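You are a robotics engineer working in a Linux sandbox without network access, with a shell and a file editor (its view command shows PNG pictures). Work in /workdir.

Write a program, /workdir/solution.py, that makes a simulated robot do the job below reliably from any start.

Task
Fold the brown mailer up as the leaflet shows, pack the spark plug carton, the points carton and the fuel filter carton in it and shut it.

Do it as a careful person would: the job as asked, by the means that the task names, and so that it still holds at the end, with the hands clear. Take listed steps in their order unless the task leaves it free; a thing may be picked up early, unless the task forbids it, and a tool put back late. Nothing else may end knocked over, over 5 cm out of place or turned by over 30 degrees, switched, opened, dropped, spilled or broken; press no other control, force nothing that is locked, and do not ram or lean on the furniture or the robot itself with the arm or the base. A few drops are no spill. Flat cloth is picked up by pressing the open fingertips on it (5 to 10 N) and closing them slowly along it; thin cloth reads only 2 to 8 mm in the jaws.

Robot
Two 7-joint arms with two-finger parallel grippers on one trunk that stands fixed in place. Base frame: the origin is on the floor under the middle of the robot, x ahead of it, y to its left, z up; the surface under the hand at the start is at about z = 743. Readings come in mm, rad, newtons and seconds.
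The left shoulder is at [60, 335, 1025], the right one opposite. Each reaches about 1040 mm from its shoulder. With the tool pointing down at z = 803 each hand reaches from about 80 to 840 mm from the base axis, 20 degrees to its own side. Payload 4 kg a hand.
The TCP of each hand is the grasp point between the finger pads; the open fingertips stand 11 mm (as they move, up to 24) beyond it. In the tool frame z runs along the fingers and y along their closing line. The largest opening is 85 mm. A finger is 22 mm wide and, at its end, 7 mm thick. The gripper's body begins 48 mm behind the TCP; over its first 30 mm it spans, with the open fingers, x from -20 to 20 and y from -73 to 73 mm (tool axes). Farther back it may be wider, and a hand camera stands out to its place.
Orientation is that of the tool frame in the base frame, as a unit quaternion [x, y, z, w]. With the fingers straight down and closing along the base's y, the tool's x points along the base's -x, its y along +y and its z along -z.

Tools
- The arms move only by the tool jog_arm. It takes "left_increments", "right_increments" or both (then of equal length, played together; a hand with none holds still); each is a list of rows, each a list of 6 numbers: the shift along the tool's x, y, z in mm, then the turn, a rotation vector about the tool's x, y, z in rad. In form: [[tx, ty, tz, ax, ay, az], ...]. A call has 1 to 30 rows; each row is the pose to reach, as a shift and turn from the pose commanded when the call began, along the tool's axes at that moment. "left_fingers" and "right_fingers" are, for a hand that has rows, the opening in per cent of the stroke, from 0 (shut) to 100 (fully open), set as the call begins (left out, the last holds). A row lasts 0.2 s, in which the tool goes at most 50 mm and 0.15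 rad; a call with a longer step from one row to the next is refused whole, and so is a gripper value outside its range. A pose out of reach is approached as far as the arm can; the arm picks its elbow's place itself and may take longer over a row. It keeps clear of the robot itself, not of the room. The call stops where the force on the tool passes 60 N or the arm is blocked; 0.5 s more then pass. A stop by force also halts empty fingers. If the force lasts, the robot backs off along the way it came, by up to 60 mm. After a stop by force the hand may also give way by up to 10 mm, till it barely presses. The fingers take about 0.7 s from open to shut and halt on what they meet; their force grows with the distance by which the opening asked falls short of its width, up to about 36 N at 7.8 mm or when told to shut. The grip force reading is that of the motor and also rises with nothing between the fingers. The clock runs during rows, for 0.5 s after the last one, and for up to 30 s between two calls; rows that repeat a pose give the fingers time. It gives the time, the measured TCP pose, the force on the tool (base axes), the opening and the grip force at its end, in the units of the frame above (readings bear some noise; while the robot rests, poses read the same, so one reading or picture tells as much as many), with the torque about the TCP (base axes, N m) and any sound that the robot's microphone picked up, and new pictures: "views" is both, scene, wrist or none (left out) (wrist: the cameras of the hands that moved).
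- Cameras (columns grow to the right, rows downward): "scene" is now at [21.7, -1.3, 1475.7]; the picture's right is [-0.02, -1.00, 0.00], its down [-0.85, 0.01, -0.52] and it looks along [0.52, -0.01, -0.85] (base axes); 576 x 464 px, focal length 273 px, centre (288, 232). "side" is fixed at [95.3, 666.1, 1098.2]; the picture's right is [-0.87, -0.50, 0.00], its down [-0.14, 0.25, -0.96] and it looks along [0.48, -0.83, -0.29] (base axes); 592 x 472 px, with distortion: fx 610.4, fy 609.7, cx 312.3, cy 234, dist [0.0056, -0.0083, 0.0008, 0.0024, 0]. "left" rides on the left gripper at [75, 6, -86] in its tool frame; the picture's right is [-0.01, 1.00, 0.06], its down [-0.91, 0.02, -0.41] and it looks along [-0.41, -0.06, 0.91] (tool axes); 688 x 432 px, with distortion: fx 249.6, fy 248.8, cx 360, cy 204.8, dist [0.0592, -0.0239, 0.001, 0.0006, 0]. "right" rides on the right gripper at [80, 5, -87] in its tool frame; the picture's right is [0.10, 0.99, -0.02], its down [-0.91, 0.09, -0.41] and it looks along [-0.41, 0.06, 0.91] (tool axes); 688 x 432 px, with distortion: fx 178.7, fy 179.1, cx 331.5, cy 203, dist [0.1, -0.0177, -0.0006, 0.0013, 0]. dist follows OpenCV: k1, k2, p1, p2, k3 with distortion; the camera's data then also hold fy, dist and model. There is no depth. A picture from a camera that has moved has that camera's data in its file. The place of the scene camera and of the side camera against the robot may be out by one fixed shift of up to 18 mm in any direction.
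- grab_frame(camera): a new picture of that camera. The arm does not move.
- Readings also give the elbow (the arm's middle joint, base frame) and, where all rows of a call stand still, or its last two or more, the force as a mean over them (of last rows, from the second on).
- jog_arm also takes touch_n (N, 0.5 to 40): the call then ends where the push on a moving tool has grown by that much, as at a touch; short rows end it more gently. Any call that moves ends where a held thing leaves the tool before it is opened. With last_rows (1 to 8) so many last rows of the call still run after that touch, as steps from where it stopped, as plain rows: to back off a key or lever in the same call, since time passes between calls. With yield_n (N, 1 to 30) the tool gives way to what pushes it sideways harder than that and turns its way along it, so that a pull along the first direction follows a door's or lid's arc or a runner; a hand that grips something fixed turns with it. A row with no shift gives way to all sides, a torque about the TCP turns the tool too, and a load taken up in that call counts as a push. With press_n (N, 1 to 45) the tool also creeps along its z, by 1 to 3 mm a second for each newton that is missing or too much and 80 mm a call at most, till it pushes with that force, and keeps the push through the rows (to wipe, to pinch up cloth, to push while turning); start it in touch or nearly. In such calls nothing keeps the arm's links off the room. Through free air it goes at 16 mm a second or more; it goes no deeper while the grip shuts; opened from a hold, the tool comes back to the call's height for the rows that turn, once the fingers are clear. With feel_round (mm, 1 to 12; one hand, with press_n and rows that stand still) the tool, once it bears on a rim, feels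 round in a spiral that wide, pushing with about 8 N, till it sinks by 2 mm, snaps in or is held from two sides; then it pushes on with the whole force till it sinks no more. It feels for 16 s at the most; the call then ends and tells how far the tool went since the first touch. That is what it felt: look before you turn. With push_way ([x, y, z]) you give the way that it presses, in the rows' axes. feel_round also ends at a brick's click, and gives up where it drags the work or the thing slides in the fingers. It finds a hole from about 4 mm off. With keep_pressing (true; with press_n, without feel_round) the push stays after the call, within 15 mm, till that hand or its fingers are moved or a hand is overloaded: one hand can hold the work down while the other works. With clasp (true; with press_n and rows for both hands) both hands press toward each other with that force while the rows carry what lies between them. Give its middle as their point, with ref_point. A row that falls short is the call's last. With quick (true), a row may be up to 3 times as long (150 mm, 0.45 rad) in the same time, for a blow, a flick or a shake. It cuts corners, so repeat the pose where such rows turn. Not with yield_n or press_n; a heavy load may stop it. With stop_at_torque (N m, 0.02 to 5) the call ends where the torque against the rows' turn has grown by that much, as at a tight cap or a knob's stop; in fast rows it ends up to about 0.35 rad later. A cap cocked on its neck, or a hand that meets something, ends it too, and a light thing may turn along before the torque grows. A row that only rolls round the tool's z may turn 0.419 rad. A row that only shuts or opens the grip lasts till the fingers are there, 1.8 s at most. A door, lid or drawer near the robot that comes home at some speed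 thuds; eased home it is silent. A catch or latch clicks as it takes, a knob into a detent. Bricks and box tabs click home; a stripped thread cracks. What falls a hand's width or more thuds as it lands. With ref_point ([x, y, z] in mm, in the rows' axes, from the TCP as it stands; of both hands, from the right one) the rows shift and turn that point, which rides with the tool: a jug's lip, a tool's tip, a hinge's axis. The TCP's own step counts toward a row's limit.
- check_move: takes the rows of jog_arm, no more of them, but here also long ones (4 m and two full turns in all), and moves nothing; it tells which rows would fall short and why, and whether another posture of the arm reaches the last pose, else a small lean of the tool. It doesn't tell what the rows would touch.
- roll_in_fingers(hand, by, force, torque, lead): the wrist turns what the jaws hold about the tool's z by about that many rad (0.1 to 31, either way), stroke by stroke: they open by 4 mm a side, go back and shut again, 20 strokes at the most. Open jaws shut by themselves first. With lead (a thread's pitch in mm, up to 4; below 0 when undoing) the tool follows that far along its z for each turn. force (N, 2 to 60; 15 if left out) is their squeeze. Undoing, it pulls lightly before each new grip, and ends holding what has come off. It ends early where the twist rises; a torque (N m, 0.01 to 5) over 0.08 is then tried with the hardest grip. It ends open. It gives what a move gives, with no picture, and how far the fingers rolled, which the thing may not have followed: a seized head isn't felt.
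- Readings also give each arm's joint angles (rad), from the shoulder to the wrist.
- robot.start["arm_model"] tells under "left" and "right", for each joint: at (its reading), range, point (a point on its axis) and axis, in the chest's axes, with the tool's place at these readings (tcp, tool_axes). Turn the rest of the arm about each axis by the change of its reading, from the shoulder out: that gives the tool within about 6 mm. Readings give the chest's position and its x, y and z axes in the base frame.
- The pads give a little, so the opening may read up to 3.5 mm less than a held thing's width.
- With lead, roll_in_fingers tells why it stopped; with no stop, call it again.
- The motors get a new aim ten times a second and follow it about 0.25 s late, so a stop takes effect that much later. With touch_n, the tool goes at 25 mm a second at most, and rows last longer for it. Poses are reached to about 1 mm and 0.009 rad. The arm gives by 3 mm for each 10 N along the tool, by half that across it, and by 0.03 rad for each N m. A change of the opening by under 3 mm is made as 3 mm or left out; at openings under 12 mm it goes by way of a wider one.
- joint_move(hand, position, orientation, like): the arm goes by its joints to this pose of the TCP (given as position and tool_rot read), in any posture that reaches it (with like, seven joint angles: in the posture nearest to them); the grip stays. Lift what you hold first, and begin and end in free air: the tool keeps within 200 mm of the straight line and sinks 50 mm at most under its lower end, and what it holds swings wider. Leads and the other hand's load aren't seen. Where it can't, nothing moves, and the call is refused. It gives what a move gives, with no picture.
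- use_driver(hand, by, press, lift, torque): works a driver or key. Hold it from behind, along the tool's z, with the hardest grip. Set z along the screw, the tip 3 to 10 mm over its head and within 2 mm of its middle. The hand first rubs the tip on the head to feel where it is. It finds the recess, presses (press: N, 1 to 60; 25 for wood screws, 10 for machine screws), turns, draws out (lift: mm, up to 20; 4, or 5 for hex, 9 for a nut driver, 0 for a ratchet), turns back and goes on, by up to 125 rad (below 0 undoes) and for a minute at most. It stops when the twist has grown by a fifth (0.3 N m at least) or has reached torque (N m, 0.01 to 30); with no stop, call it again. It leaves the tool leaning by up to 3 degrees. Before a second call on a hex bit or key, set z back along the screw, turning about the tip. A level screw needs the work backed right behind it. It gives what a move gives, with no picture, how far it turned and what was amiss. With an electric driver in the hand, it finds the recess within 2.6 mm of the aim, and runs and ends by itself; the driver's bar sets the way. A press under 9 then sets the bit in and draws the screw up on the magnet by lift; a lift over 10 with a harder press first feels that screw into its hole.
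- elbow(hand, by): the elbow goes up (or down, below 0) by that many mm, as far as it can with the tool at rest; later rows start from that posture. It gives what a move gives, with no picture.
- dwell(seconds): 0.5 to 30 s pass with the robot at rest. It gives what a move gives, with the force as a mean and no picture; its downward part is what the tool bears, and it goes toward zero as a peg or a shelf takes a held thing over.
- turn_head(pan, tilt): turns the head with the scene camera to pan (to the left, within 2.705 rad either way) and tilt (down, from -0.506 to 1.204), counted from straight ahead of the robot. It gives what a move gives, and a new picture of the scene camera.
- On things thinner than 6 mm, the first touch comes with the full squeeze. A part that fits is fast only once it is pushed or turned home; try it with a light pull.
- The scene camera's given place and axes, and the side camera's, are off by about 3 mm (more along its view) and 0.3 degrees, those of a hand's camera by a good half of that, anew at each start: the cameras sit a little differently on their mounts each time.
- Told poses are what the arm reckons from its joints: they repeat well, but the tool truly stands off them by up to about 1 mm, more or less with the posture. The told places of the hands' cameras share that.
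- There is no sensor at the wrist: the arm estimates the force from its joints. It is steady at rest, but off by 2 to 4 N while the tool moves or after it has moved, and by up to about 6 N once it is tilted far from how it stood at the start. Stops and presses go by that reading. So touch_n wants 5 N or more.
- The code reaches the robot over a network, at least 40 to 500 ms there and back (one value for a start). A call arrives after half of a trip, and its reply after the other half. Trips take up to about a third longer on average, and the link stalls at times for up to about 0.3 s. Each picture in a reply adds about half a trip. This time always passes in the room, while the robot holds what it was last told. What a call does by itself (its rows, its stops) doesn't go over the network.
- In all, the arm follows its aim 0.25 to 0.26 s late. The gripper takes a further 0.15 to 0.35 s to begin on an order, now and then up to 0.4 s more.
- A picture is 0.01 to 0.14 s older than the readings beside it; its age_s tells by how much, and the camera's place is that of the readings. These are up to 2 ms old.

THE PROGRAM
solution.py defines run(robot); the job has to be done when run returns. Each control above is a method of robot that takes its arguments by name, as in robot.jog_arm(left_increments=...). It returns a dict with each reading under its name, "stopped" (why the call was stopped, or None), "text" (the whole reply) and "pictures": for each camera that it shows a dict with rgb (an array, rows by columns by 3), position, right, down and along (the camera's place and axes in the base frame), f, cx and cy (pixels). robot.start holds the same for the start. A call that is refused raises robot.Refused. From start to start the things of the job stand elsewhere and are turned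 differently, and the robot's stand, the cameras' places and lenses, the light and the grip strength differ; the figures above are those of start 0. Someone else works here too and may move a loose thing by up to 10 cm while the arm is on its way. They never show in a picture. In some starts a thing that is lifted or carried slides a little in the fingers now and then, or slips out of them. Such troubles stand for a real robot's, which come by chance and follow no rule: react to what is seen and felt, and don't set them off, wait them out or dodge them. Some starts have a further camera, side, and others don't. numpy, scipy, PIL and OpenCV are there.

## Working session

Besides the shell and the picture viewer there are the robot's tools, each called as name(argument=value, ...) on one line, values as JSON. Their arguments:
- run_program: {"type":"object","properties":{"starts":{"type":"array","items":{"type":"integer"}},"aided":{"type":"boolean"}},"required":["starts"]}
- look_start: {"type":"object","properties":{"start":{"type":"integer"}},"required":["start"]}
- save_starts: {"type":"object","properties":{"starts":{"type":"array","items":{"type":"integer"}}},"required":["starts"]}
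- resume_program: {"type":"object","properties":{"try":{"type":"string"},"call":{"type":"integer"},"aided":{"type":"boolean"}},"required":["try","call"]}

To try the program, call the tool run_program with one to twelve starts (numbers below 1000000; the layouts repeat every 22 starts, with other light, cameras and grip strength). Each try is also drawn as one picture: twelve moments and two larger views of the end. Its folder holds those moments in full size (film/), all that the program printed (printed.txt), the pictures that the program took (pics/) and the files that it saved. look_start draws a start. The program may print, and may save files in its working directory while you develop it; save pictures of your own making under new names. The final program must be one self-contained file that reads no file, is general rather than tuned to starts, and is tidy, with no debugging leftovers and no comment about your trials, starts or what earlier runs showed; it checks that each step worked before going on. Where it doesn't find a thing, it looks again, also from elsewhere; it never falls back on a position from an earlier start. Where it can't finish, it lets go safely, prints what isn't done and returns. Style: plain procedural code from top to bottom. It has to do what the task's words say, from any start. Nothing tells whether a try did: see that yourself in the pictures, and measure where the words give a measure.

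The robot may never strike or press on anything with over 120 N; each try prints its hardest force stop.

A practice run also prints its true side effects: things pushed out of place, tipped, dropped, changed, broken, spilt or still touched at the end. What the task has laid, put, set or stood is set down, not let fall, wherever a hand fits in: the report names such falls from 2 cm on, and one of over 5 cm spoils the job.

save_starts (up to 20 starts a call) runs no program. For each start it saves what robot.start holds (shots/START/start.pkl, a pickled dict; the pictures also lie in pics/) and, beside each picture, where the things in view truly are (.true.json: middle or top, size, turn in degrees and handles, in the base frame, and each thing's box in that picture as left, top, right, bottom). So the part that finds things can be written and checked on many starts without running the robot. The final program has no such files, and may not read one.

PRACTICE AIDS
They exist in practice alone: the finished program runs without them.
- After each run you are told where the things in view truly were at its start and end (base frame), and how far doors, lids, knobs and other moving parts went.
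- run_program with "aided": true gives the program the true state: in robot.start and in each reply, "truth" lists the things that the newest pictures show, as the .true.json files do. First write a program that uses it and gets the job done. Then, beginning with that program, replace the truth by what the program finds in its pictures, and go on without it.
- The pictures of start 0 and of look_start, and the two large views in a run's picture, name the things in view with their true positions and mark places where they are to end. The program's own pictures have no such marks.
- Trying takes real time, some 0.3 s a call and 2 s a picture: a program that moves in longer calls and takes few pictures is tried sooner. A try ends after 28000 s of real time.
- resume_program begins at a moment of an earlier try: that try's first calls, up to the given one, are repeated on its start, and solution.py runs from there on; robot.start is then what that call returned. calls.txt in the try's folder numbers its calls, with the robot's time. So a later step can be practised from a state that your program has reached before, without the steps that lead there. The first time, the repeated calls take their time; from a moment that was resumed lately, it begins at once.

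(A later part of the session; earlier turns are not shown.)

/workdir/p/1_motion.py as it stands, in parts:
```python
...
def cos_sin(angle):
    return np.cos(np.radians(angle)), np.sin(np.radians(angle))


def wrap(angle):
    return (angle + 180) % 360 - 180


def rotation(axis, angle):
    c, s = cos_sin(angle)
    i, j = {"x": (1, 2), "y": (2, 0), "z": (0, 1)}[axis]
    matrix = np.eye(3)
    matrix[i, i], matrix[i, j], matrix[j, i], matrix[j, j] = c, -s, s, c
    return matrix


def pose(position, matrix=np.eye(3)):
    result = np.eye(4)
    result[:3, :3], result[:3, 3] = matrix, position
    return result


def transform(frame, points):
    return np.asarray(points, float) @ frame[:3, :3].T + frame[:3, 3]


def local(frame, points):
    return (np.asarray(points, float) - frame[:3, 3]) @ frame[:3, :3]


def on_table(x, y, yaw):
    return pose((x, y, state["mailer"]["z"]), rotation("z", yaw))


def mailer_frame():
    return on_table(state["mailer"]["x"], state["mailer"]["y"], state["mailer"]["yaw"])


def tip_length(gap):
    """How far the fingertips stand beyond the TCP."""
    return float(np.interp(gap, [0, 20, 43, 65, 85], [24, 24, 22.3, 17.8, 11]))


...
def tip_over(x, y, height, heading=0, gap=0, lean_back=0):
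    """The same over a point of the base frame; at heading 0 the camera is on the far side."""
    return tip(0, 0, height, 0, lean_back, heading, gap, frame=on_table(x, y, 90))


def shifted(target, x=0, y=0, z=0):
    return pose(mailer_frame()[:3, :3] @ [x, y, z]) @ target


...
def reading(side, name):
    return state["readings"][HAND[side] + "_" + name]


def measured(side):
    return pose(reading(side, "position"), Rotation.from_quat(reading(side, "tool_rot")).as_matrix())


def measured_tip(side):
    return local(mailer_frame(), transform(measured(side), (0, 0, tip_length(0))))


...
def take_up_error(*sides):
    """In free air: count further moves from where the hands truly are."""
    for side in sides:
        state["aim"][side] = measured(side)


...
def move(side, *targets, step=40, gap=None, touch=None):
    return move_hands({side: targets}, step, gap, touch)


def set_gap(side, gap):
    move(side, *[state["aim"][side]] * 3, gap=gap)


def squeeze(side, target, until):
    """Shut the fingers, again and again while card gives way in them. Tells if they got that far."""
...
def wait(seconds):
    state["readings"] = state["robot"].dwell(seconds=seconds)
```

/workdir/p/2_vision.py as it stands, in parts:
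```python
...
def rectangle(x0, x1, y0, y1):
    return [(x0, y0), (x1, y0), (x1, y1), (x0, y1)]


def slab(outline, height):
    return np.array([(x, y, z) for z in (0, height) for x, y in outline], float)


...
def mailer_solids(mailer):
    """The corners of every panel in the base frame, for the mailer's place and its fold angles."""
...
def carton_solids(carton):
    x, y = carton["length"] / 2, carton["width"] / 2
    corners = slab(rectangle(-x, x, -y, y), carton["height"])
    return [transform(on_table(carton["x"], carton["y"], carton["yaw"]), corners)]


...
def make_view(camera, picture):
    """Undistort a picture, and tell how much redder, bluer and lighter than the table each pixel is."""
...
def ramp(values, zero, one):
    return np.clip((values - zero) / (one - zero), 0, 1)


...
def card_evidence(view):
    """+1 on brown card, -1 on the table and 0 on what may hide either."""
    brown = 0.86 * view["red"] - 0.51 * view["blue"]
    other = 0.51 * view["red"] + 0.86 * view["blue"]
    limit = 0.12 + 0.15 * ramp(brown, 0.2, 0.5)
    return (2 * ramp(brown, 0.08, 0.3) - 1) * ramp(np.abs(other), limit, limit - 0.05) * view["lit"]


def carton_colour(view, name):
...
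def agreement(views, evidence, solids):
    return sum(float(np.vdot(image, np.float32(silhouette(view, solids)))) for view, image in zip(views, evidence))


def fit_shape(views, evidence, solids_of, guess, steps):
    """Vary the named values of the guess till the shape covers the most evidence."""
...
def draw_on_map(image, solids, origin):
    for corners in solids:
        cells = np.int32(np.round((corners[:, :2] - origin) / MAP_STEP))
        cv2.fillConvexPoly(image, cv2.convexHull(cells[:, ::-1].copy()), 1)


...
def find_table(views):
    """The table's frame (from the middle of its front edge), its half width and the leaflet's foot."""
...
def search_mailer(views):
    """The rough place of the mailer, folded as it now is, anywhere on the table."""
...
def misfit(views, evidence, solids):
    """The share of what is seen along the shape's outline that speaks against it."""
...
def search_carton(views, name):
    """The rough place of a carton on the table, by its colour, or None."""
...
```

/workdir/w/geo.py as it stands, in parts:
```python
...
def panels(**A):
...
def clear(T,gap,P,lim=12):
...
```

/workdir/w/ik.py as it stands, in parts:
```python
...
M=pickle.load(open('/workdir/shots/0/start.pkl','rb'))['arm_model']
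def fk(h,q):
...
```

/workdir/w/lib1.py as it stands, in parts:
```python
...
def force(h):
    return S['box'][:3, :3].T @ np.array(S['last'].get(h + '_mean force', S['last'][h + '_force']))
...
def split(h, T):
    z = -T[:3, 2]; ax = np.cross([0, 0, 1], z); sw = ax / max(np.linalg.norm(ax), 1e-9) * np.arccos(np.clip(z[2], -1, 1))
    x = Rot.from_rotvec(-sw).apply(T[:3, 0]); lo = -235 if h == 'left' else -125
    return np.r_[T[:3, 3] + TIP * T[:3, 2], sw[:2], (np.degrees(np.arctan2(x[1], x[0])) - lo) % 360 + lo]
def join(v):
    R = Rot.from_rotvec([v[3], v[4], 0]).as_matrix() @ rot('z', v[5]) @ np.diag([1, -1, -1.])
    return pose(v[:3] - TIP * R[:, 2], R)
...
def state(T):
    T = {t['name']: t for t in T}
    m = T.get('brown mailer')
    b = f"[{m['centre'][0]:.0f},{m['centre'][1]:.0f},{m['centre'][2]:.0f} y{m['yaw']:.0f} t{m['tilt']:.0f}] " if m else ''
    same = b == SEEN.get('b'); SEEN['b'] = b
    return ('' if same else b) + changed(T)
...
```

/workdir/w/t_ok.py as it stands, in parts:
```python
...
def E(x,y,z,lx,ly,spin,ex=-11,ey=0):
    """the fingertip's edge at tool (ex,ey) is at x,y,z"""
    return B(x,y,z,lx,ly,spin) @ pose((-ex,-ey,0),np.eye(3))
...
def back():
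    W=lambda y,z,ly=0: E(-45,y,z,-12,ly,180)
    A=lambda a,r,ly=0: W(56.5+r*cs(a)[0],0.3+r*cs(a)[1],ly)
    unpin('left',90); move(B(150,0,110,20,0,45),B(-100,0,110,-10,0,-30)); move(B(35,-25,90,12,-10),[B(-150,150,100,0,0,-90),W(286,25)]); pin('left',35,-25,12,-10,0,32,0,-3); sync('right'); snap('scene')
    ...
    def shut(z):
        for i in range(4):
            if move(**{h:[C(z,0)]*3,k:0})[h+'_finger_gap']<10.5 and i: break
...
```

```bash
cd /workdir && cat > p/3_find.py <<'P'
# ---------------------------------------------------------------- looking round

# Arm postures with the elbows well in, clear of what stands beside the table.
POSTURE = {1: [0.35, 0.45, 0.1, 1.4, 0.0, 0.9, 0.0], -1: [0.5, 0.5, 1.0, 1.4, -0.4, 0.9, 0.6]}


def survey_pose(side, spread=250):
    return tip_over(560, side * spread + 0.6 * state["table"][1, 3], 230, lean_back=30)


def watch_pose(side):
    return tip(side * 190, 20, 150, 0, 15)


def survey(spread=250):
    move_hands({side: [survey_pose(side, spread)] for side in HAND}, gap=0)
    take_up_error(*HAND)
    return look("left", "right", "scene")


def fit_mailer(views, folds=(), hand_views=2):
    """Find the mailer's place and the angles of these folds. Tells if the shape matches the views."""
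    close = views[:hand_views]
    evidence = [card_evidence(view) for view in close]
    steps = {**{fold: 2 for fold in folds}, "x": 1, "y": 1, "yaw": 0.4}
    if not state["height felt"]:
        steps["z"] = 1
    for lost in (False, True):
        guess = search_mailer(views) if lost else state["mailer"]
        mailer = fit_shape(close, evidence, mailer_solids, guess, steps)
        if misfit(close, evidence, mailer_solids(mailer)) < 0.12:
            state["mailer"] = mailer
            return True
    return False


def find_mailer(folds=()):
    for spread in (250, 130, 350):
        if fit_mailer(survey(spread), folds):
            return
    raise RuntimeError("the mailer is not to be found")


def watch_mailer(*folds):
    """Look at the mailer from close by on both sides, and from farther off if it has gone."""
    move_hands({side: [watch_pose(side)] for side in HAND}, gap=0)
    take_up_error(*HAND)
    if not fit_mailer(look("left", "right"), folds):
        find_mailer(folds)
        move_hands({side: [watch_pose(side)] for side in HAND})
        fit_mailer(look("left", "right"), folds)


def look_round():
    """Bring the arms into their working posture, and find the table, the leaflet and the blank."""
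    pictures = state["readings"]["pictures"]
    views = [make_view(camera, pictures[camera]) for camera in ("left", "right", "scene")]
    state["mailer"] = search_mailer(views)
    state["table"] = np.eye(4)
    find_table(views)
    for side in HAND:
        target = survey_pose(side)
        state["readings"] = state["robot"].joint_move(
            hand=HAND[side], position=target[:3, 3].tolist(),
            orientation=Rotation.from_matrix(target[:3, :3]).as_quat().tolist(), like=POSTURE[side])
    take_up_error(*HAND)
    for spread in (250, 130, 350):
        views = survey(spread) + views
        if fit_mailer(views) and find_table(views):
            return views
    raise RuntimeError("the table and the blank are not to be found")


# ---------------------------------------------------------------- handling cartons

SHOULDER_X, SHOULDER_Y = 60, 335
UPRIGHT_REACH = 700  # from under the shoulder, with the fingers straight down
HAND_LENGTH = 334  # from the wrist to the fingertips
GRIP_HEIGHT = 9  # of the fingertips over a carton's bottom


def nearer_side(place):
    return 1 if place[1] > state["work place"][1] else -1


def from_shoulder(side, places):
    return places - np.array([SHOULDER_X, side * SHOULDER_Y])


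def spot_carton(name, views=()):
    place = search_carton(views, name) if views else None
    for spread in (250, 130, 350):
        if place is None:
            place = search_carton(survey(spread), name)
    if place is None:
        raise RuntimeError(f"the {name} carton is not to be found")
    return place


def measure_carton(side, name):
    """The place and size of a carton under that hand's camera, or None."""
    views = look(HAND[side])
    place = search_carton(views, name)
    if place is None:
        return None
    view, other = views[0], np.abs(card_evidence(views[0]))
    label = ramp(view["light"], 0.2, 0.5) * (1 - other)
    carton = np.maximum(carton_colour(view, name), label)
    evidence = [carton - other * (1 - carton)]
    size = dict(zip(("length", "width", "height"), CARTON_SIZE[name]))
    guesses = [{"x": place[0], "y": place[1], "yaw": yaw, **size} for yaw in range(0, 180, 10)]
    guess = max(guesses, key=lambda trial: agreement(views, evidence, carton_solids(trial)))
    steps = {"x": 1, "y": 1, "yaw": 1.5}
    guess = fit_shape(views, evidence, carton_solids, guess, steps)
    return fit_shape(views, evidence, carton_solids, guess, {"length": 0.8, "width": 0.8, **steps})


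def hover_over_carton(name):
    """Bring a hand's camera right over the carton, wherever it now lies."""
    side, height = None, 130
    for _ in range(8):
        x, y = place = state["cartons"][name]
        side = side or nearer_side(place)
        lean = np.clip((x - 450) / 10, 0, 35)
        if height > 100:
            move_hands({side: [survey_pose(side)], -side: [survey_pose(-side)]})
        move(side, tip_over(x - 65 + lean, y, height, gap=FULL_GAP, lean_back=lean), gap=FULL_GAP)
        take_up_error(side)
        carton = measure_carton(side, name)
        if carton is None:
            move(side, shifted(state["aim"][side], z=200 - height))
            state["cartons"][name], side, height = spot_carton(name), None, 130
            continue
        state["cartons"][name] = np.array([carton["x"], carton["y"]])
        if height < 100 and np.linalg.norm(state["cartons"][name] - place) < 15:
            return side, carton
        height = 75
    raise RuntimeError(f"the {name} carton can't be made out")


def grip_heading(side, carton, by_ends):
    """Of the two ways round, the one that suits the wrist and keeps the camera off the leaflet."""
    def cost(heading):
        camera = local(state["table"], [*np.array([carton["x"], carton["y"]]) + 100 * np.array(cos_sin(heading)), 0])
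        room = min(leaflet_distance(camera[:2]), state["half width"] - abs(camera[1]))
        return abs(wrap(heading - 40 * side)) + (100 if room < 10 else 0)

    heading = carton["yaw"] + (90 if by_ends else 0)
    return min(heading, heading + 180, key=cost)


def leaflet_distance(spots):
    front, right, left = state["leaflet"]
    beside = np.maximum(np.maximum(right - spots[..., 1], spots[..., 1] - left), 0)
    return np.hypot(np.maximum(front - spots[..., 0], 0), beside)


def holds_carton(side):
    return reading(side, "grasp_force") > 8 and reading(side, "finger_gap") > 15


def pick_carton(name, by_ends):
    """Grip a carton lightly and lift it a little. Gives the hand and the pose of the grip."""
    for _ in range(4):
        side, carton = hover_over_carton(name)
        size = carton["length" if by_ends else "width"]
        gap = min(size + 20, FULL_GAP)
        away = from_shoulder(side, state["cartons"][name])
        distance, bearing = np.linalg.norm(away), np.degrees(np.arctan2(away[1], away[0]))
        lean = np.degrees(np.arcsin(np.clip((distance - UPRIGHT_REACH - 15) / HAND_LENGTH, 0, 0.65)))
        grip = tip(0, 0, 0, 0, lean, grip_heading(side, carton, by_ends) - bearing, size,
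                   frame=on_table(carton["x"], carton["y"], bearing + 90))
        lowest = 11 * abs(grip[2, 0]) + (gap / 2 + 7) * abs(grip[2, 1])
        grip = shifted(grip, z=max(GRIP_HEIGHT, lowest + 3))
        move(side, shifted(grip, z=65), shifted(grip, z=26), gap=gap)
        take_up_error(side)
        if not move(side, grip, step=5, touch=7):
            for short in (3, 7, 11):
                set_gap(side, size - short)
                if holds_carton(side):
                    break
            move(side, shifted(grip, z=12), step=6)
            if holds_carton(side):
                return side, grip
        set_gap(side, gap)
        move(side, shifted(grip, z=120))
    raise RuntimeError(f"the {name} carton can't be picked up")


def set_down(side, target):
    """Lower what the hand holds till it stands, and let go."""
    move(side, shifted(target, z=-1), step=4, touch=6)
    set_gap(side, reading(side, "finger_gap") + 9)


# ---------------------------------------------------------------- making room

PIVOT = (0, 45, 0)  # the middle of the flat blank
BLANK_RADIUS = 240


def choose_work_place():
    """Within both hands' reach, with the tuck flap over the table's front edge."""
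    table = state["table"]
    middle = transform(table, (200, 0, 0))[1]
    y = middle + np.clip(10 - 0.4 * middle, -20, 60)
    edge = table[0, 3] + (y - 45 - table[1, 3]) * table[0, 1] / table[1, 1]
    return np.array([np.clip(530, edge + 120, edge + 250), y])


def plan_slide():
    """The blank's way to the work place, as x and y of its middle and its yaw."""
    start = np.r_[transform(mailer_frame(), PIVOT)[:2], 90 + wrap(state["mailer"]["yaw"] - 90)]
    end = np.r_[transform(on_table(*state["work place"], 90), PIVOT)[:2], 90]
    if abs(start[2] - 90) < 15:
        return [start, end]
    spot = local(state["table"], [*end[:2], 0])
    spot[0] = min(max(spot[0], 130), state["leaflet"][0] - BLANK_RADIUS - 25)
    spot = transform(state["table"], spot)[:2]
    return [start, np.r_[spot, start[2]], np.r_[spot, 90], end]


def blank_frame(waypoint):
    return on_table(*waypoint) @ pose(-np.array(PIVOT))


def in_the_way(places):
    """Whether a carton there would be met by the sliding blank or by the folding hands."""
    way = plan_slide()
    swept = np.zeros(MAP.shape[:2], np.uint8)
    for start, end in zip(way, way[1:]):
        for waypoint in np.linspace(start, end, 24):
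            x, y = blank_frame(waypoint)[:2, 3]
            draw_on_map(swept, mailer_solids({**state["mailer"], "x": x, "y": y, "yaw": waypoint[2]}), MAP[0, 0])
    hands = [slab(rectangle(-385, 385, -35, 35), 1), slab(rectangle(-305, 305, -150, 150), 1)]
    draw_on_map(swept, [transform(blank_frame(way[-1]), corners) for corners in hands], MAP[0, 0])
    room = cv2.distanceTransform(1 - swept, cv2.DIST_L2, 5) * MAP_STEP
    cells = np.int32((places - MAP[0, 0]) / MAP_STEP)
    return room[cells[..., 0], cells[..., 1]] < 58


def parking_place(side, name):
    spots = (MAP - state["table"][:2, 3]) @ state["table"][:2, :2]
    reach = np.linalg.norm(from_shoulder(side, MAP), axis=2)
    margins = [spots[..., 0] - 70, state["half width"] - 105 - np.abs(spots[..., 1]),
               leaflet_distance(spots) - 100, reach - 300, UPRIGHT_REACH - 10 - reach]
    margins += [np.linalg.norm(MAP - place, axis=2) - 125 for other, place in state["cartons"].items() if other != name]
    cost = np.linalg.norm(MAP - state["cartons"][name], axis=2) + sum(np.minimum(margin, 0) ** 2 for margin in margins)
    cost[in_the_way(MAP) | (side * (MAP[..., 1] - state["work place"][1]) < 0)] = np.inf
    return np.float64(MAP.reshape(-1, 2)[np.argmin(cost)])


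def park_carton(name):
    """Stand a carton where it is out of the way and easily reached."""
    for _ in range(3):
        side, grip = pick_carton(name, by_ends=False)
        place = parking_place(side, name)
        target = pose([*place - state["cartons"][name], 0]) @ grip
        move(side, shifted(grip, z=34), shifted(target, z=34), shifted(target, z=12), step=25)
        carried = holds_carton(side)
        if carried:
            set_down(side, target)
            state["cartons"][name] = place
        move(side, shifted(target, z=120))
        if carried:
            return
    raise RuntimeError(f"the {name} carton keeps slipping")


def clear_work_place(views):
    for name in CARTON_SIZE:
        state["cartons"][name] = spot_carton(name, views)
    for name in sorted(CARTON_SIZE, key=lambda name: -abs(state["cartons"][name][1] - state["work place"][1])):
        if in_the_way(state["cartons"][name]):
            park_carton(name)


def slide_grips(frames):
    """Two points of the blank that keep the hands side by side and within reach all the way."""
    points = [(x, y, 0) for y, xs in ((-85, (-60, 0, 60)), (-30, (-125, -65, 65, 125)), (30, (-125, -65, 65, 125)),
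                                      (85, (-115, 115)), (170, (-55, 0, 55))) for x in xs]
    tracks = {point: np.array([transform(frame, point) for frame in frames]) for point in points}

    def merit(pair):
        left, right = tracks[pair[0]], tracks[pair[1]]
        beyond = max(np.abs(np.r_[left[:, 0], right[:, 0]] - 530).max() - 170, 0)
        return min((left - right)[:, 1].min(), 240) - 3 * beyond - 0.2 * np.linalg.norm(np.mean(pair, 0) - PIVOT)

    return dict(zip(HAND, max(((a, b) for a in points for b in points), key=merit)))


def slide_stroke(way):
    """Press two fingertips on the blank, feeling the table's height, and lead it along the way."""
    waypoints = [way[0]] + [w for a, b in zip(way, way[1:]) for w in np.linspace(a, b, int(abs(b[2] - a[2]) / 8) + 2)[1:]]
    grips = slide_grips([blank_frame(waypoint) for waypoint in waypoints])
    spin = 90 - (way[0][2] + way[-1][2]) / 2

    def paths(waypoints, height):
        return {side: [tip(*grips[side][:2], height, spin=spin, frame=blank_frame(waypoint))
                       for waypoint in waypoints] for side in HAND}

    move_hands(paths(way[:1], 70), gap=0)
    move_hands(paths(way[:1], 16))
    take_up_error(*HAND)
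    if not move_hands(paths(way[:1], -20), step=3, touch=6):
        raise RuntimeError("the table is not felt")
    state["mailer"]["z"] += np.mean([measured_tip(side)[2] for side in HAND]) - CARD
    state["height felt"] = True
    move_hands(paths(way[:1], -2), step=4)
    move_hands(paths(waypoints, -2), step=15)
    move_hands({side: [measured(side)] for side in HAND}, step=4)
    move_hands({side: [shifted(state["aim"][side], z=70)] for side in HAND}, step=15)


def place_blank():
    """Slide the blank to the work place, a quarter turn at a time."""
    for _ in range(8):
        find_mailer()
        way = plan_slide()
        turn = way[-1][2] - way[0][2]
        if state["height felt"] and abs(turn) < 3 and np.linalg.norm(way[-1][:2] - way[0][:2]) < 9:
            return
        if abs(turn) > 90:
            way = way[:2] + [way[1] + (0, 0, 0.55 * turn)]
        slide_stroke(way)
    raise RuntimeError("the blank doesn't slide into place")


P
cat > p/4_fold.py <<'P'
# ---------------------------------------------------------------- folding the tray

def hold_down(side, x, y, lean_x, lean_y, spin, force):
    """Pin the mailer's floor to the table with the shut fingers."""
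    axes = tip(x, y, 0, lean_x, lean_y, spin)[2, :2]
    contact = tip(x, y, CARD + np.abs(axes) @ (11, 7), lean_x, lean_y, spin)
    move(side, shifted(contact, z=95), shifted(contact, z=12), gap=0)
    take_up_error(side)
    move(side, shifted(contact, z=-0.3 * force[2]), step=6)
    state["holding"][side] = force
    press(side, force)


def let_go(side):
    del state["holding"][side]
    move(side, measured(side), shifted(measured(side), z=10), step=6)
    move(side, shifted(state["aim"][side], z=90))


def require(fold, least, what):
    if state["mailer"][fold] < least:
        raise RuntimeError(f"the {what} doesn't stay folded")


def fold_front_wall():
    """Lift the wall by its edge and press it right over, so that it springs back upright."""
    def edge_at(y, z):
        return tip(-22, y - 11, z)

    def on_wall(angle):
        y, z = np.interp(angle, [0, 60, 90, 130], [47, 48, 50, 55]) * np.array(cos_sin(angle))
        return edge_at(-FLOOR_Y - y, 0.3 + z)

    hold_down(1, 0, 35, 30, 0, 90, (0, 7, 38))
    move(-1, tip(-80, -133, 90), edge_at(-122, 20))
    take_up_error(-1)
    move(-1, edge_at(-122, 0.3), step=8)
    move(-1, on_wall(0), step=5)
    move(-1, *[on_wall(angle) for angle in range(10, 151, 10)], step=8)
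    move(-1, edge_at(-7, 6), step=4)
    wait(3)
    move(-1, edge_at(-5, 40), edge_at(-25, 70), tip(-90, -36, 100), step=15)
    let_go(1)
    state["mailer"].update({"front": 85, ("front ear", 1): -35, ("front ear", -1): -35})
    watch_mailer("front", ("front ear", 1), ("front ear", -1))
    require("front", 60, "front wall")


def fold_back_wall():
    """Raise wall and lid from under the overhanging flap, then press the wall right over."""
    def edge_at(y, z, lean=0):
        return tip(-45, y, z, -12, lean, 180, edge=(-11, 0))

    def on_wall(angle, radius):
        c, s = cos_sin(angle)
        return edge_at(FLOOR_Y + radius * c, 0.3 + radius * s, 32)

    lift = (219, -55), (217, -25), (212, 5), (203, 40), (188, 75), (165, 110), (135, 143), (100, 170), (55, 190), (10, 197)
    hold_down(1, 35, -25, 12, -10, 0, (0, -3, 32))
    move(-1, tip(-150, 150, 100, spin=-90), edge_at(286, 25))
    take_up_error(-1)
    move(-1, edge_at(286, -55), step=20)
    move(-1, *[edge_at(FLOOR_Y + y, z) for y, z in lift], step=14)
    move(-1, on_wall(90, 185), on_wall(86, 120), on_wall(84, 52), step=15)
    move(-1, on_wall(100, 52), on_wall(115, 52), on_wall(128, 52), step=8)
    move(-1, edge_at(17, 35, 32), edge_at(11, 26, 32), step=5)
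    press(-1, (0, 4, 42), rounds=5, longest=10)
    for _ in range(4):
        wait(2)
        flat = measured_tip(-1)[2] < 19.5
        press(-1, (0, 4, 42), rounds=1, longest=8)
        if flat:
            break
    wait(4)
    move(-1, tip(*measured_tip(-1), -12, 32, 180), on_wall(125, 55), on_wall(90, 55), tip(-45, 115, 30, 0, 32, 180),
         tip(-175, 105, 30, 0, 22, 180), tip(-250, 60, 40, spin=180), step=15)
    move(-1, tip(-250, 40, 100, spin=-60))
    let_go(1)
    state["mailer"].update({"back": 82, "lid": -32, ("back ear", 1): -35, ("back ear", -1): -35})
    watch_mailer("back", "lid", "front", ("back ear", 1), ("back ear", -1))
    require("back", 60, "back wall")


def sweep_ear(side, end):
    """Sweep an ear round by its lower edge, far past square. end is -1 in front and +1 behind."""
    tip_corners = np.array([(x, y, z) for x in (-11, 11) for y, z in ((-7, 0), (7, 0), (-13, -7), (13, -7))], float)

    def beside(x, y, z):
        return tip(side * x, end * y, z, 45 * side, 0, 90 * side)

    def on_ear(angle):
        c, s = cos_sin(angle)
        along, push = np.array([side * c, -end * s, 0]), np.array([-side * s, -end * c, 0])
        attitude = (side * np.interp(angle, [0, 90, 150], [45, 28, 5]), -end * np.interp(angle, [30, 120, 160], [0, 5, 16]),
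                    side * np.interp(angle, [0, 70], [90, 0]))
        corners = tip_corners @ tip(0, 0, 0, *attitude, frame=np.eye(4))[:3, :3].T
        x, y, _ = ((side * EAR_X, end * FLOOR_Y, 0) + np.interp(angle, [110, 150], [30, 36]) * along
                   - (CARD / 2 + (corners @ push).max()) * push)
        return tip(x, y, 5 - corners[:, 2].min(), *attitude)

    move(side, beside(200, 60, 70), beside(175, 118, 40), beside(150, 118, 14), beside(116, 118, 14))
    move(side, beside(118, 100, 14), *[on_ear(angle) for angle in range(0, 166, 15)], step=10)
    wait(2)
    move(side, *[on_ear(angle) for angle in (150, 130, 110, 90, 65)], beside(150, 25, 20), beside(185, 0, 45), step=12)


def fold_ears(side):
    hold_down(-side, -30 * side, 0, -30 * side, 0, -90 * side, (0, 0, 35))
    for end in (1, -1):
        sweep_ear(side, end)
    let_go(-side)
    state["mailer"].update({("back ear", side): 88, ("front ear", side): 88})
    watch_mailer("lid", ("back ear", side), ("front ear", side))


def crease_side_wall(side):
    """Bend the inner wall up, then tip the whole wall over and iron the creases of its top."""
    def edge_at(x, z, lean=0):
        return tip(side * x, 0, z, side * lean, 0, 90 * side, edge=(-11, 0))

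    def on_inner(angle):
        c, s = cos_sin(angle)
        return edge_at(163 + 47 * c, 0.3 + 50 * s)

    def on_outer(angle, lean):
        c, s = cos_sin(angle)
        return edge_at(FLOOR_X + 77 * c, 1.5 + 77 * s, lean)

    move(side, edge_at(228, 25))
    take_up_error(side)
    move(side, edge_at(228, 0.3), step=8)
    move(side, on_inner(0), step=5)
    move(side, *[on_inner(angle) for angle in (10, 20, 30, 40, 50, 60, 70, 78)], step=8)
    move(side, edge_at(195, 50), edge_at(228, 35, 20), edge_at(228, 18, 42))
    move(side, edge_at(174, 17, 42), on_outer(25, 40), on_outer(40, 35), on_outer(55, 28), on_outer(70, 20),
         on_outer(85, 10), edge_at(88, 77), step=10)
    move(side, *[edge_at(x, z) for x, z in ((79, 68), (74, 62), (70, 57), (72, 50), (75, 42))], step=3)
    move(side, edge_at(76, 62), edge_at(80, 75), edge_at(110, 90), edge_at(160, 95), step=15)


def lock_side_wall(side):
    """Raise the creased wall in the open hand, pinch it round the ears and press the tabs home."""
    def on_outer(angle, lean):
        c, s = cos_sin(angle)
        return tip(side * (FLOOR_X + 50 * c + 2 * s), 0, 1.5 + 50 * s - 2 * c, side * lean, gap=46, edge=(0, -23 * side))

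    def astride(z, gap=0):
        return tip(side * min(100.5 - gap / 2, 94.8), 0, z, gap=gap)

    move(side, shifted(on_outer(50, 42), x=75 * side, z=35), shifted(on_outer(50, 42), x=60 * side, z=2), gap=46)
    move(side, on_outer(50, 42), on_outer(65, 38), on_outer(80, 27), on_outer(89, 17), astride(44, 46), step=8)
    move(side, astride(41, 28), step=4, gap=28)
    move(side, astride(7, 20), step=6, gap=20)
    move(side, *[astride(6)] * 3, gap=0)
    squeeze(side, astride(6), 10.5)
    for _ in range(3):
        set_gap(side, 14)
        move(side, astride(24, 14), step=6)
        move(side, *[astride(24)] * 3, gap=0)
        squeeze(side, astride(24), 10.5)
        move(side, astride(-2), step=3)
        clicked = "click" in state["readings"]["text"]
        move(side, astride(measured_tip(side)[2]), step=5)
        if clicked:
            break
    set_gap(side, 22)
    move(side, astride(75, 22))
    return clicked


def fold_side_wall(side):
    hold_down(-side, -22 * side, 0, -30 * side, 0, -90 * side, (-7 * side, 0, 36))
    crease_side_wall(side)
    if not lock_side_wall(side):
        raise RuntimeError("a side wall's tabs don't click home")
    move(side, *[tip(93 * side, 0, 68)] * 3, gap=0)
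    move(side, tip(93 * side, 0, 46), step=4)
    move(side, tip(93 * side, 0, 75), step=8)
    let_go(-side)
    state["mailer"].update({(fold, side): 90 for fold in ("front ear", "back ear", "outer", "top", "inner")})
    state["mailer"].update({"front": 89, "back": 89})
    watch_mailer("lid", ("outer", side))
    require(("outer", side), 80, "side wall")


# ---------------------------------------------------------------- folding the lid's flaps

def lid_opening():
    """0 when shut, 90 when upright."""
    return 180 - state["mailer"]["back"] - state["mailer"]["lid"]


def fold_wing(side):
    """Roll the wing forward in the fingers, then pinch it flat on the lid so that it stays square."""
    lid = mailer_frame() @ pose((0, FLOOR_Y, WALL + CARD / 2), rotation("x", -20))

    def on_wing(angle, radius=36, behind=0):
        c, s = cos_sin(angle)
        return tip(side * (LID_X + radius * c), behind - radius * s, 66, spin=side * (90 - angle), frame=lid)

    def astride(roll, gap, x=-8, behind=2, lean=0):
        corner = tip(side * (LID_X + x), behind, 74, spin=-side * roll, frame=lid) @ pose((0, 0, tip_length(0)))
        return corner @ pose((0, 0, 0), rotation("y", lean)) @ pose((-11, -side * gap / 2, -tip_length(gap)))

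    behind = 80 * np.tan(np.radians(lid_opening() - 110))
    hold_down(-side, -35 * side, -15, -12 * side, -10, 0, (0, 0, 25))
    move(side, on_wing(0, 85, behind), gap=65)
    take_up_error(side)
    move(side, on_wing(0, 36, behind), on_wing(0), step=15)
    squeeze(side, on_wing(0), 5)
    move(side, *[on_wing(angle) for angle in (15, 30, 45, 60, 75, 92, 92, 75, 55)])
    set_gap(side, 30)
    move(side, on_wing(55, 80), on_wing(40, 100))
    move(side, astride(20, 52, 55, 20), astride(20, 52, 45, behind + 35), astride(20, 52, -8, behind + 35), gap=52)
    move(side, astride(20, 52), step=10)
    for roll, gap, x, lean in ((45, 46, -10, 8), (65, 40, -16, 20), (90, 34, -30, 30), (90, 28, -38, 30)):
        move(side, astride(roll, gap, x, 2, lean), step=8, gap=gap)
    squeeze(side, astride(90, 8, -38, 2, 30), 11)
    wait(2)
    move(side, *[astride(90, 28, -38, 2, 30)] * 3, gap=28)
    move(side, astride(90, 28, -24, 2, 30), astride(65, 28, -8, 2, 20), astride(45, 28, 0, 4, 8),
         astride(40, 28, 30, 30), step=12)
    let_go(-side)
    move(-side, tip(-150 * side, -30, 130))
    state["mailer"]["wing", side] = 96
    watch_mailer("lid", ("wing", side))


def lid_point(opening, tuck=0, distance=0, off=0):
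    """Y and Z of a point that far down the tuck flap from its crease, off its outer face."""
    (c, s), (c2, s2) = cos_sin(opening), cos_sin(opening - tuck)
    return np.array([FLOOR_Y - LID_LENGTH * c - distance * c2 + off * s2,
                     WALL + CARD / 2 + LID_LENGTH * s + distance * s2 + off * c2])


def fold_tuck():
    """Take the flap by its end and bend it in while leading the lid back."""
    def on_tuck(opening, tuck, distance=16):
        return tip(-25, *lid_point(opening, tuck, distance), -12, opening - tuck - 90, -90)

    start = min(lid_opening() - 3, 130)
    hold_down(1, 35, -15, 12, -10, 0, (0, 0, 25))
    move(-1, tip(-170, 110, 230, -5, 10), on_tuck(start, 0, 80), gap=FULL_GAP)
    take_up_error(-1)
    move(-1, on_tuck(start, 0), step=15)
    squeeze(-1, on_tuck(start, 0), 5)
    move(-1, *[on_tuck(*angles) for angles in np.linspace((start, 0), (175, 115), 9)], step=15)
    wait(2)
    move(-1, *[on_tuck(*angles) for angles in np.linspace((175, 115), (130, 65), 6)], step=15)
    set_gap(-1, 30)
    move(-1, on_tuck(130, 65, 75), step=15)
    move(-1, tip(-190, 50, 230, -8, 0, -70))
    let_go(1)
    move(1, tip(150, -30, 130))
    state["mailer"].update({"tuck": 64, "lid": -40})
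    watch_mailer("lid", "tuck")
    require("tuck", 35, "tuck flap")


# ---------------------------------------------------------------- packing and shutting

# X and Y in the mailer, the hand's lean that keeps its knuckles off the wall, and if held by its ends.
PACKING = {"spark plug": (-55, 4, 12, False), "fuel filter": (16, -21, 0, True), "points": (16, 26, 0, True)}


def pack_carton(name):
    x, y, lean, by_ends = PACKING[name]
    for _ in range(4):
        place = state["cartons"][name]
        if np.linalg.norm(from_shoulder(nearer_side(place), place)) > UPRIGHT_REACH + 15:
            park_carton(name)
        side, grip = pick_carton(name, by_ends)
        gap = reading(side, "finger_gap")
        move(side, shifted(grip, z=100), step=25)
        move_hands({side: [tip(side * 200, -10, 110, gap=gap)], -side: [watch_pose(-side)]}, step=30)
        if not fit_mailer(look("left", "right"), ["lid"]):
            raise RuntimeError("the mailer is not to be found")
        target = tip(x, y, CARD + GRIP_HEIGHT + gap / 2 * cos_sin(lean)[1], lean, gap=gap)
        move(side, shifted(target, z=90), step=25)
        if holds_carton(side):
            take_up_error(side)
            set_down(side, target)
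            move(side, state["aim"][side] @ pose((0, 0, -90)), step=15)
        set_gap(side, FULL_GAP)
        carton = measure_carton(side, name)
        move(side, tip(side * 200, -10, 130))
        if carton and np.all(np.abs(local(mailer_frame(), carton_solids(carton)[0])[:, :2]) < (80, 58)):
            return
    raise RuntimeError(f"the {name} carton doesn't get into the mailer")


def shut_lid():
    """Swing the lid down, steer the tuck flap in between the open fingers and press the lid home."""
    def behind_lid(opening):
        return tip(-15, *lid_point(opening) + (13, -20), -8, 10, -90)

    def on_lid(opening, distance, gap, lean):
        return tip(-15, *lid_point(opening, 0, -distance, CARD / 2), -8, lean, -90, gap, edge=(0, gap / 2))

    def astride(opening, tuck):
        y, z = lid_point(opening, tuck, 29, CARD / 2) - lid_point(opening, 0, -40, CARD / 2)
        return on_lid(opening, 40, np.hypot(y, z), np.degrees(np.arctan2(z, -y))), np.hypot(y, z)

    on_wall = tip(93.5, -10, 63, 20, 0, 90, edge=(-11, 0))
    move(1, shifted(on_wall, x=40, z=60), shifted(on_wall, z=10))
    take_up_error(1)
    move(1, shifted(on_wall, z=-9), step=5)
    state["holding"][1] = (0, 0, 32)
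    press(1, state["holding"][1])
    start = behind_lid(lid_opening() + 25)
    move(-1, tip(-190, 150, 200, -8, 10, -60), shifted(start, x=-130, z=20), start)
    take_up_error(-1)
    move(-1, *[behind_lid(opening) for opening in np.linspace(lid_opening() + 10, 90, 5)],
         *[shifted(on_lid(opening, distance, 0, 10), y=7) for opening, distance in ((75, 26), (60, 32), (45, 38), (33, 40))],
         step=12)
    for gap in (20, 40, 58):
        move(-1, on_lid(33, 40, gap, 15), step=4, gap=gap)
    for tuck in (70, 95, 116):
        target, gap = astride(33, tuck)
        move(-1, target, step=4, gap=gap)
    move(-1, astride(28, 116)[0], astride(21, 114)[0], step=5)
    move(-1, on_lid(21, 40, 54, -10), step=4, gap=54)
    move(-1, on_lid(12, 40, 54, 0), on_lid(5, 40, 54, 5), step=5)
    move(-1, on_lid(5, 40, 20, 8), step=4, gap=20)
    move(-1, on_lid(5, 30, 0, 5), step=4, gap=0)
    move(-1, on_lid(2, 12, 0, 0), on_lid(-5, 12, 0, 0), step=4)
    wait(2)
    move(-1, on_lid(20, 12, 0, 0), step=5)
    let_go(1)
    state["mailer"].update({"lid": 90, "tuck": 90})
    watch_mailer("lid")
    require("lid", 84, "lid")


# ---------------------------------------------------------------- the job

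def make_room():
    views = look_round()
    state["work place"] = choose_work_place()
    clear_work_place(views)
    place_blank()
    watch_mailer()


JOB = [("lay the blank ready", make_room), ("fold the front wall", fold_front_wall), ("fold the back wall", fold_back_wall),
       ("fold the first ears", fold_ears, -1), ("fold the other ears", fold_ears, 1),
       ("fold the first side wall", fold_side_wall, 1), ("fold the other side wall", fold_side_wall, -1),
       ("fold the first wing", fold_wing, 1), ("fold the other wing", fold_wing, -1), ("fold the tuck flap", fold_tuck),
       *[(f"pack the {name} carton", pack_carton, name) for name in CARTON_SIZE], ("shut the lid", shut_lid)]


def begin(robot):
    state.clear()
    state.update({"robot": robot, "readings": robot.start, "aim": {}, "holding": {}, "table colour": {}, "cartons": {},
                  "mailer": {"x": 530.0, "y": 0.0, "z": 743.0, "yaw": 90.0}, "height felt": False})
    take_up_error(*HAND)


def run(robot):
    begin(robot)
    for number, (_, step, *arguments) in enumerate(JOB):
        try:
            step(*arguments)
        except (RuntimeError, robot.Refused) as trouble:
            print(f"Stopped, as {trouble}. Not done: " + ", ".join(what for what, *_ in JOB[number:]) + ".")
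            return
    print("The mailer is folded, packed and shut.")
P
cat > w/fake.py <<'P'
# offline arm + clearance check of the folding moves
import sys; sys.path.insert(0,'w')
import ik, geo
exec(''.join(open(f'p/{f}.py').read() for f in ('1_motion','2_vision','3_find','4_fold')))
from scipy.optimize import least_squares
def err(h,q,T):
    A=ik.fk(h,q)[0]; return np.r_[(T[:3,3]-A[:3,3])/1000,Rotation.from_matrix(T[:3,:3]@A[:3,:3].T).as_rotvec()]
def solve(side,T,ey,q0):
    h=HAND[side]; return least_squares(lambda q:np.r_[err(h,q,T)*100,(ik.fk(h,q)[1][3][1]-ey)/100],q0).x
def follow(h,q,T):
    for i in range(3):
        A,P,X=ik.fk(h,q); J=np.r_[np.cross(X,A[:3,3]-P).T/1000,X.T]; q=q+np.linalg.pinv(J)@err(h,q,T)
    return q
class Fake:
    def __init__(s,q): s.q=q; s.T={h:ik.fk(h,q[h])[0] for h in q}; s.g={'left':0,'right':0}; s.rec=[]
    def read(s):
        r={'stopped':None,'text':'click'}
        for h in s.q: r.update({h+'_position':s.T[h][:3,3],h+'_tool_rot':Rotation.from_matrix(s.T[h][:3,:3]).as_quat(),h+'_force':np.zeros(3),h+'_finger_gap':s.g[h]})
        return r
    def dwell(s,**k): return s.read()
    def jog_arm(s,**k):
        for h in s.q:
            if h+'_fingers' in k: s.g[h]=k[h+'_fingers']*.85
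            T0=s.T[h]
            for d in k.get(h+'_increments',[]):
                s.T[h]=T0@pose(d[:3],Rotation.from_rotvec(d[3:]).as_matrix()); s.q[h]=follow(h,s.q[h],s.T[h])
                s.rec.append((h,s.q[h].copy(),s.T[h],s.g[h],dict(state['mailer']),CUR[0]))
        return s.read()
CUR=[0]
_mh=move_hands
def move_hands(paths,step=40,gap=None,touch=None):
    f=sys._getframe(1)
    while f.f_code.co_name in('move','set_gap'): f=f.f_back
    CUR[0]=(step,f.f_code.co_name,f.f_lineno); return _mh(paths,step,gap,touch)
def press(*a,**k): pass
def look(*a): return []
def fit_mailer(*a): return True
def sim(x,y,eL,eR,clear=False,tabley=None):
    state.update({'mailer':{'x':x,'y':y,'z':740.,'yaw':90.},'table':pose((0,y if tabley is None else tabley,0)),'aim':{},'holding':{}})
    q={HAND[s]:solve(s,survey_pose(s),e,POSTURE[s]) for s,e in ((1,eL),(-1,eR))}
    print(x,y,{h:np.round(v,2).tolist() for h,v in q.items()})
    R=state['robot']=Fake(q); state['readings']=R.read(); take_up_error(*HAND); low=[]
    for what,step,*a in [('watch',watch_mailer)]+JOB[1:10]+JOB[-1:]:
        R.rec=[]; step(*a); o=f'{what:26s}'
        for h in q:
            Q=np.array([r[1] for r in R.rec if r[0]==h]); E=np.array([ik.fk(h,v)[1][3] for v in Q])
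            rg=np.array(ik.M[h]['range']); m=np.minimum(Q-rg[:,0],rg[:,1]-Q).min(0)
            o+=f" | el {E[:,1].min():.0f}..{E[:,1].max():.0f} j7 {Q[:,6].min():.1f}..{Q[:,6].max():.1f} "+' '.join(f'J{i+1}:{v:.2f}' for i,v in enumerate(m) if v<0.25)
        print(o)
        if clear:
            seen={}
            for h,_,T,g,m,c in R.rec:
                T=np.linalg.inv(mailer_frame())@T
                W=np.vstack(list(geo.hand(g).values()))@T[:3,:3].T+T[:3,3]; low.append(W[W[:,2]<33][::5,:2])
                if c[0]<40 or c[1]=='squeeze': continue
                A={(k if isinstance(k,str) else 'RL'[k[1]<0]+{'front ear':'fe','back ear':'be'}.get(k[0],k[0])):v for k,v in m.items()}
                for t in geo.clear(T,g,geo.panels(**A),8).split():
                    n,p,d=t.split(':'); seen.setdefault((c[1:],h[0]),{}); D=seen[(c[1:],h[0])]; D[n]=min(D.get(n,(99,'')),(int(d),p))
            for k,v in seen.items(): print('      ',k,v)
    if clear: np.save('w/low.npy',np.vstack(low))
if __name__=='__main__':
    exec(sys.argv[1])
P
python w/fake.py "sim(530,20,230,-180); sim(530,20,290,-120)"
```

```text
530 20 {'left': [1.03, 0.28, 1.04, 2.01, -0.44, 0.49, 0.26], 'right': [1.22, 0.38, 1.27, 1.99, -0.64, 0.57, 0.39]}
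watch                      | el 173..211 j7 0.2..0.2  | el -157..-115 j7 0.3..0.3 
fold the front wall        | el 95..170 j7 -1.0..0.2  | el -116..-17 j7 -0.2..0.3 
fold the back wall         | el 110..169 j7 0.1..0.2  | el -140..79 j7 -2.8..0.2 J4:0.13 J7:0.21
fold the first ears        | el 111..166 j7 -1.0..0.3  | el -259..-30 j7 -0.8..0.9 
fold the other ears        | el 56..287 j7 -0.7..0.9  | el -137..-84 j7 -1.0..0.2 
fold the first side wall   | el 37..314 j7 -1.3..1.0  | el -132..-77 j7 -1.0..0.2 
fold the other side wall   | el 108..166 j7 -1.0..0.3  | el -280..-18 j7 -1.4..1.0 
fold the first wing        | el 60..424 j7 -1.1..1.4 J4:0.16 | el -140..-85 j7 0.0..0.2 
fold the other wing        | el 84..135 j7 0.1..0.4  | el -384..-34 j7 -1.2..1.3 J4:0.22
fold the tuck flap         | el 84..136 j7 0.1..0.4  | el -185..-18 j7 -1.6..0.2 J6:0.12
shut the lid               | el 90..136 j7 -1.0..0.4  | el -173..-2 j7 -1.7..0.2 J4:0.23 J6:0.19
530 20 {'left': [0.56, 0.2, 0.43, 1.99, -0.0, 0.45, -0.16], 'right': [1.3, 0.54, 1.5, 1.99, -0.92, 0.72, 0.64]}
watch                      | el 251..278 j7 -0.2..-0.2  | el -99..-64 j7 0.5..0.6 
fold the front wall        | el 204..250 j7 -1.1..-0.2  | el -71..7 j7 -0.1..0.4 
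fold the back wall         | el 190..249 j7 -0.2..-0.1  | el -81..89 j7 -2.8..0.4 J4:0.13
fold the first ears        | el 214..247 j7 -1.1..-0.2  | el -228..11 j7 -0.8..0.9 
fold the other ears        | el 130..378 j7 -0.8..0.7  | el -78..-46 j7 -1.0..0.4 
fold the first side wall   | el 108..415 j7 -1.6..0.8  | el -73..-40 j7 -1.0..0.4 
fold the other side wall   | el 185..232 j7 -1.1..-0.1  | el -233..9 j7 -1.3..1.1 
fold the first wing        | el 139..436 j7 -1.5..0.7 J4:0.17 | el -95..-57 j7 0.1..0.4 
fold the other wing        | el 158..222 j7 -0.1..0.0  | el -379..6 j7 -1.1..2.2 J4:0.23
fold the tuck flap         | el 157..222 j7 -0.1..0.0  | el -433..-269 j7 -0.3..2.3 J5:0.12
shut the lid               | el 170..221 j7 -1.2..-0.0  | el -429..-242 j7 0.0..1.9 
```

```bash
cd /workdir && python - <<'P'
s=open('w/fake.py').read()
s=s.replace("dict(state['mailer']),CUR[0]))","dict(state['mailer']),CUR[0])); s.both.append(dict(s.q))").replace("R.rec=[]; step","R.rec=[]; R.both=[]; step")
s=s.replace("        print(o)\n","""        D=[]
        for b in R.both[::3]:
            A={}
            for h in b:
                T,P,_=ik.fk(h,b[h]); A[h]=np.vstack([np.linspace(u,v,14) for u,v in ((P[1],P[3]),(P[3],P[5]),(P[5],T[:3,3]-100*T[:3,2]))])
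            d=lambda U,V: np.linalg.norm(U[:,None]-V,axis=2).min()
            D.append((d(A['left'],A['right']),d(np.vstack(list(A.values())),np.linspace((0,0,1025),(0,0,1500),20))))
        print(o,'arms/neck',np.min(D,0).astype(int))
""")
open('w/fake.py','w').write(s)
s=open('p/4_fold.py').read()
s=s.replace('rotation("x", -20))','rotation("x", -12))').replace("lid_opening() - 110","lid_opening() - 102")
open('p/4_fold.py','w').write(s)
P
python w/fake.py "sim(535,20,280,-220); sim(535,20,260,-260); sim(535,-90,240,-250,tabley=-130); sim(535,110,300,-200,tabley=110)"
```

```text
535 20 {'left': [0.66, 0.21, 0.56, 2.0, -0.08, 0.45, -0.08], 'right': [1.09, 0.3, 1.04, 1.99, -0.4, 0.5, 0.16]}
watch                      | el 236..266 j7 -0.1..-0.1  | el -198..-155 j7 0.1..0.1  arms/neck [425 242]
fold the front wall        | el 179..234 j7 -1.1..-0.1  | el -155..-43 j7 -0.2..0.1  arms/neck [104 230]
fold the back wall         | el 173..233 j7 -0.1..-0.0  | el -185..58 j7 -2.9..-0.0 J4:0.14 J7:0.14 arms/neck [187  11]
fold the first ears        | el 190..231 j7 -1.1..-0.1  | el -297..-68 j7 -0.8..0.8  arms/neck [171 249]
fold the other ears        | el 118..352 j7 -0.8..0.8  | el -181..-129 j7 -1.1..-0.0  arms/neck [171 259]
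fold the first side wall   | el 92..392 j7 -1.5..0.9  | el -179..-122 j7 -1.1..-0.0  arms/neck [175 254]
fold the other side wall   | el 168..219 j7 -1.1..-0.0  | el -331..-50 j7 -1.5..0.9  arms/neck [175 240]
fold the first wing        | el 118..403 j7 -1.4..1.7  | el -176..-115 j7 -0.1..0.0  arms/neck [205 176]
fold the other wing        | el 148..211 j7 -0.0..0.0  | el -358..-68 j7 -1.4..1.8  arms/neck [205 126]
fold the tuck flap         | el 147..211 j7 -0.0..0.1  | el -263..-112 j7 -2.2..-0.0  arms/neck [179 176]
shut the lid               | el 158..210 j7 -1.2..0.0  | el -305..-104 j7 -1.9..-0.3  arms/neck [179 185]
535 20 {'left': [0.84, 0.23, 0.78, 2.0, -0.23, 0.46, 0.06], 'right': [0.83, 0.23, 0.69, 1.98, -0.11, 0.46, -0.11]}
watch                      | el 208..243 j7 0.0..0.1  | el -242..-204 j7 -0.1..-0.1  arms/neck [425 277]
fold the front wall        | el 138..207 j7 -1.0..0.1  | el -203..-82 j7 -0.3..-0.1  arms/neck [104 273]
fold the back wall         | el 144..205 j7 -0.0..0.1  | el -247..18 j7 -3.0..-0.3 J4:0.14 J7:0.01 arms/neck [187  70]
fold the first ears        | el 152..203 j7 -1.0..0.1  | el -399..-120 j7 -0.9..0.5  arms/neck [171 272]
fold the other ears        | el 91..317 j7 -0.8..0.9  | el -239..-211 j7 -1.2..-0.3  arms/neck [171 265]
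fold the first side wall   | el 66..354 j7 -1.4..1.0  | el -237..-204 j7 -1.3..-0.3  arms/neck [175 250]
fold the other side wall   | el 139..196 j7 -1.0..0.1  | el -424..-106 j7 -1.7..0.7  arms/neck [175 266]
fold the first wing        | el 86..374 j7 -1.3..2.0  | el -225..-164 j7 -0.3..-0.2  arms/neck [205 147]
fold the other wing        | el 127..190 j7 0.0..0.1  | el -399..-132 j7 -1.7..1.3  arms/neck [192 190]
fold the tuck flap         | el 127..190 j7 0.0..0.1  | el -311..-206 j7 -2.9..-0.2 J7:0.20 arms/neck [173 216]
shut the lid               | el 135..189 j7 -1.1..0.1  | el -328..-190 j7 -2.5..-0.8  arms/neck [179 261]
535 -90 {'left': [0.91, 0.28, 0.6, 1.91, 0.06, 0.5, -0.42], 'right': [0.85, 0.26, 1.04, 2.03, -0.59, 0.52, 0.57]}
watch                      | el 185..222 j7 -0.4..-0.4  | el -231..-193 j7 0.5..0.5  arms/neck [408 264]
fold the front wall        | el 126..183 j7 -1.4..-0.4  | el -192..-73 j7 0.0..0.5  arms/neck [104 263]
fold the back wall         | el 124..182 j7 -0.4..-0.3  | el -213..60 j7 -2.6..0.4 J4:-0.11 arms/neck [172  60]
fold the first ears        | el 139..181 j7 -1.3..-0.4  | el -342..-115 j7 -0.7..1.0  arms/neck [171 260]
fold the other ears        | el 56..309 j7 -0.9..0.6  | el -204..-156 j7 -0.8..0.4  arms/neck [171 243]
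fold the first side wall   | el 55..352 j7 -1.8..0.7  | el -200..-147 j7 -0.8..0.5  arms/neck [175 246]
fold the other side wall   | el 117..167 j7 -1.3..-0.3  | el -360..-65 j7 -1.2..1.1  arms/neck [175 246]
fold the first wing        | el 69..329 j7 -1.7..1.2  | el -206..-144 j7 0.2..0.4  arms/neck [152 127]
fold the other wing        | el 101..159 j7 -0.3..-0.2  | el -346..-90 j7 -1.0..2.4 J4:0.23 arms/neck [205 167]
fold the tuck flap         | el 101..159 j7 -0.3..-0.2  | el -386..-228 j7 -2.7..0.3 J4:0.15 arms/neck [185 237]
shut the lid               | el 110..158 j7 -1.4..-0.3  | el -402..-271 j7 -2.4..-0.6 J4:0.17 arms/neck [179 237]
535 110 {'left': [0.46, 0.19, 0.49, 2.01, -0.21, 0.45, 0.17], 'right': [1.17, 0.34, 0.99, 1.94, -0.29, 0.52, -0.06]}
watch                      | el 275..294 j7 0.2..0.2  | el -179..-121 j7 -0.2..-0.1  arms/neck [403 207]
fold the front wall        | el 227..274 j7 -0.9..0.2  | el -637..55 j7 -1.9..0.4 J1:-13.97 J3:-11.25 J4:-6.07 arms/neck [104 131]
fold the back wall         | el 218..273 j7 0.1..0.2  | el 33..90 j7 -3.1..0.4 J1:-14.50 J3:-11.56 J4:-2.38 J6:0.11 J7:-0.08 arms/neck [187  16]
fold the first ears        | el 238..271 j7 -0.9..0.2  | el -129..75 j7 -0.9..0.7 J1:-13.98 J3:-11.20 J4:-2.72 J6:0.25 arms/neck [171 129]
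fold the other ears        | el 176..399 j7 -0.7..0.9  | el 18..51 j7 -1.2..0.4 J1:-13.97 J3:-11.22 J4:-2.28 arms/neck [171 134]
fold the first side wall   | el 126..429 j7 -1.3..1.0  | el 21..53 j7 -1.2..0.4 J1:-13.97 J3:-11.23 J4:-2.30 arms/neck [175 134]
fold the other side wall   | el 216..258 j7 -0.9..0.3  | el -92..53 j7 -1.5..0.9 J1:-13.98 J3:-11.22 J4:-2.55 J6:0.22 arms/neck [175 130]
fold the first wing        | el 164..421 j7 -1.2..2.2 J4:0.22 | el -8..41 j7 -0.1..0.4 J1:-13.98 J3:-11.14 J4:-2.83 arms/neck [189 148]
fold the other wing        | el 200..259 j7 0.1..0.3  | el -8..78 j7 -1.3..2.3 J1:-14.30 J3:-11.30 J4:-2.27 arms/neck [179  27]
fold the tuck flap         | el 199..259 j7 0.1..0.3  | el -5..75 j7 -1.8..0.4 J1:-14.50 J3:-11.58 J4:-2.86 J6:-0.08 arms/neck [169  12]
shut the lid               | el 212..257 j7 -1.0..0.3  | el -107..82 j7 -2.2..0.5 J1:-14.34 J3:-11.43 J4:-3.72 J6:0.09 arms/neck [179  18]
```

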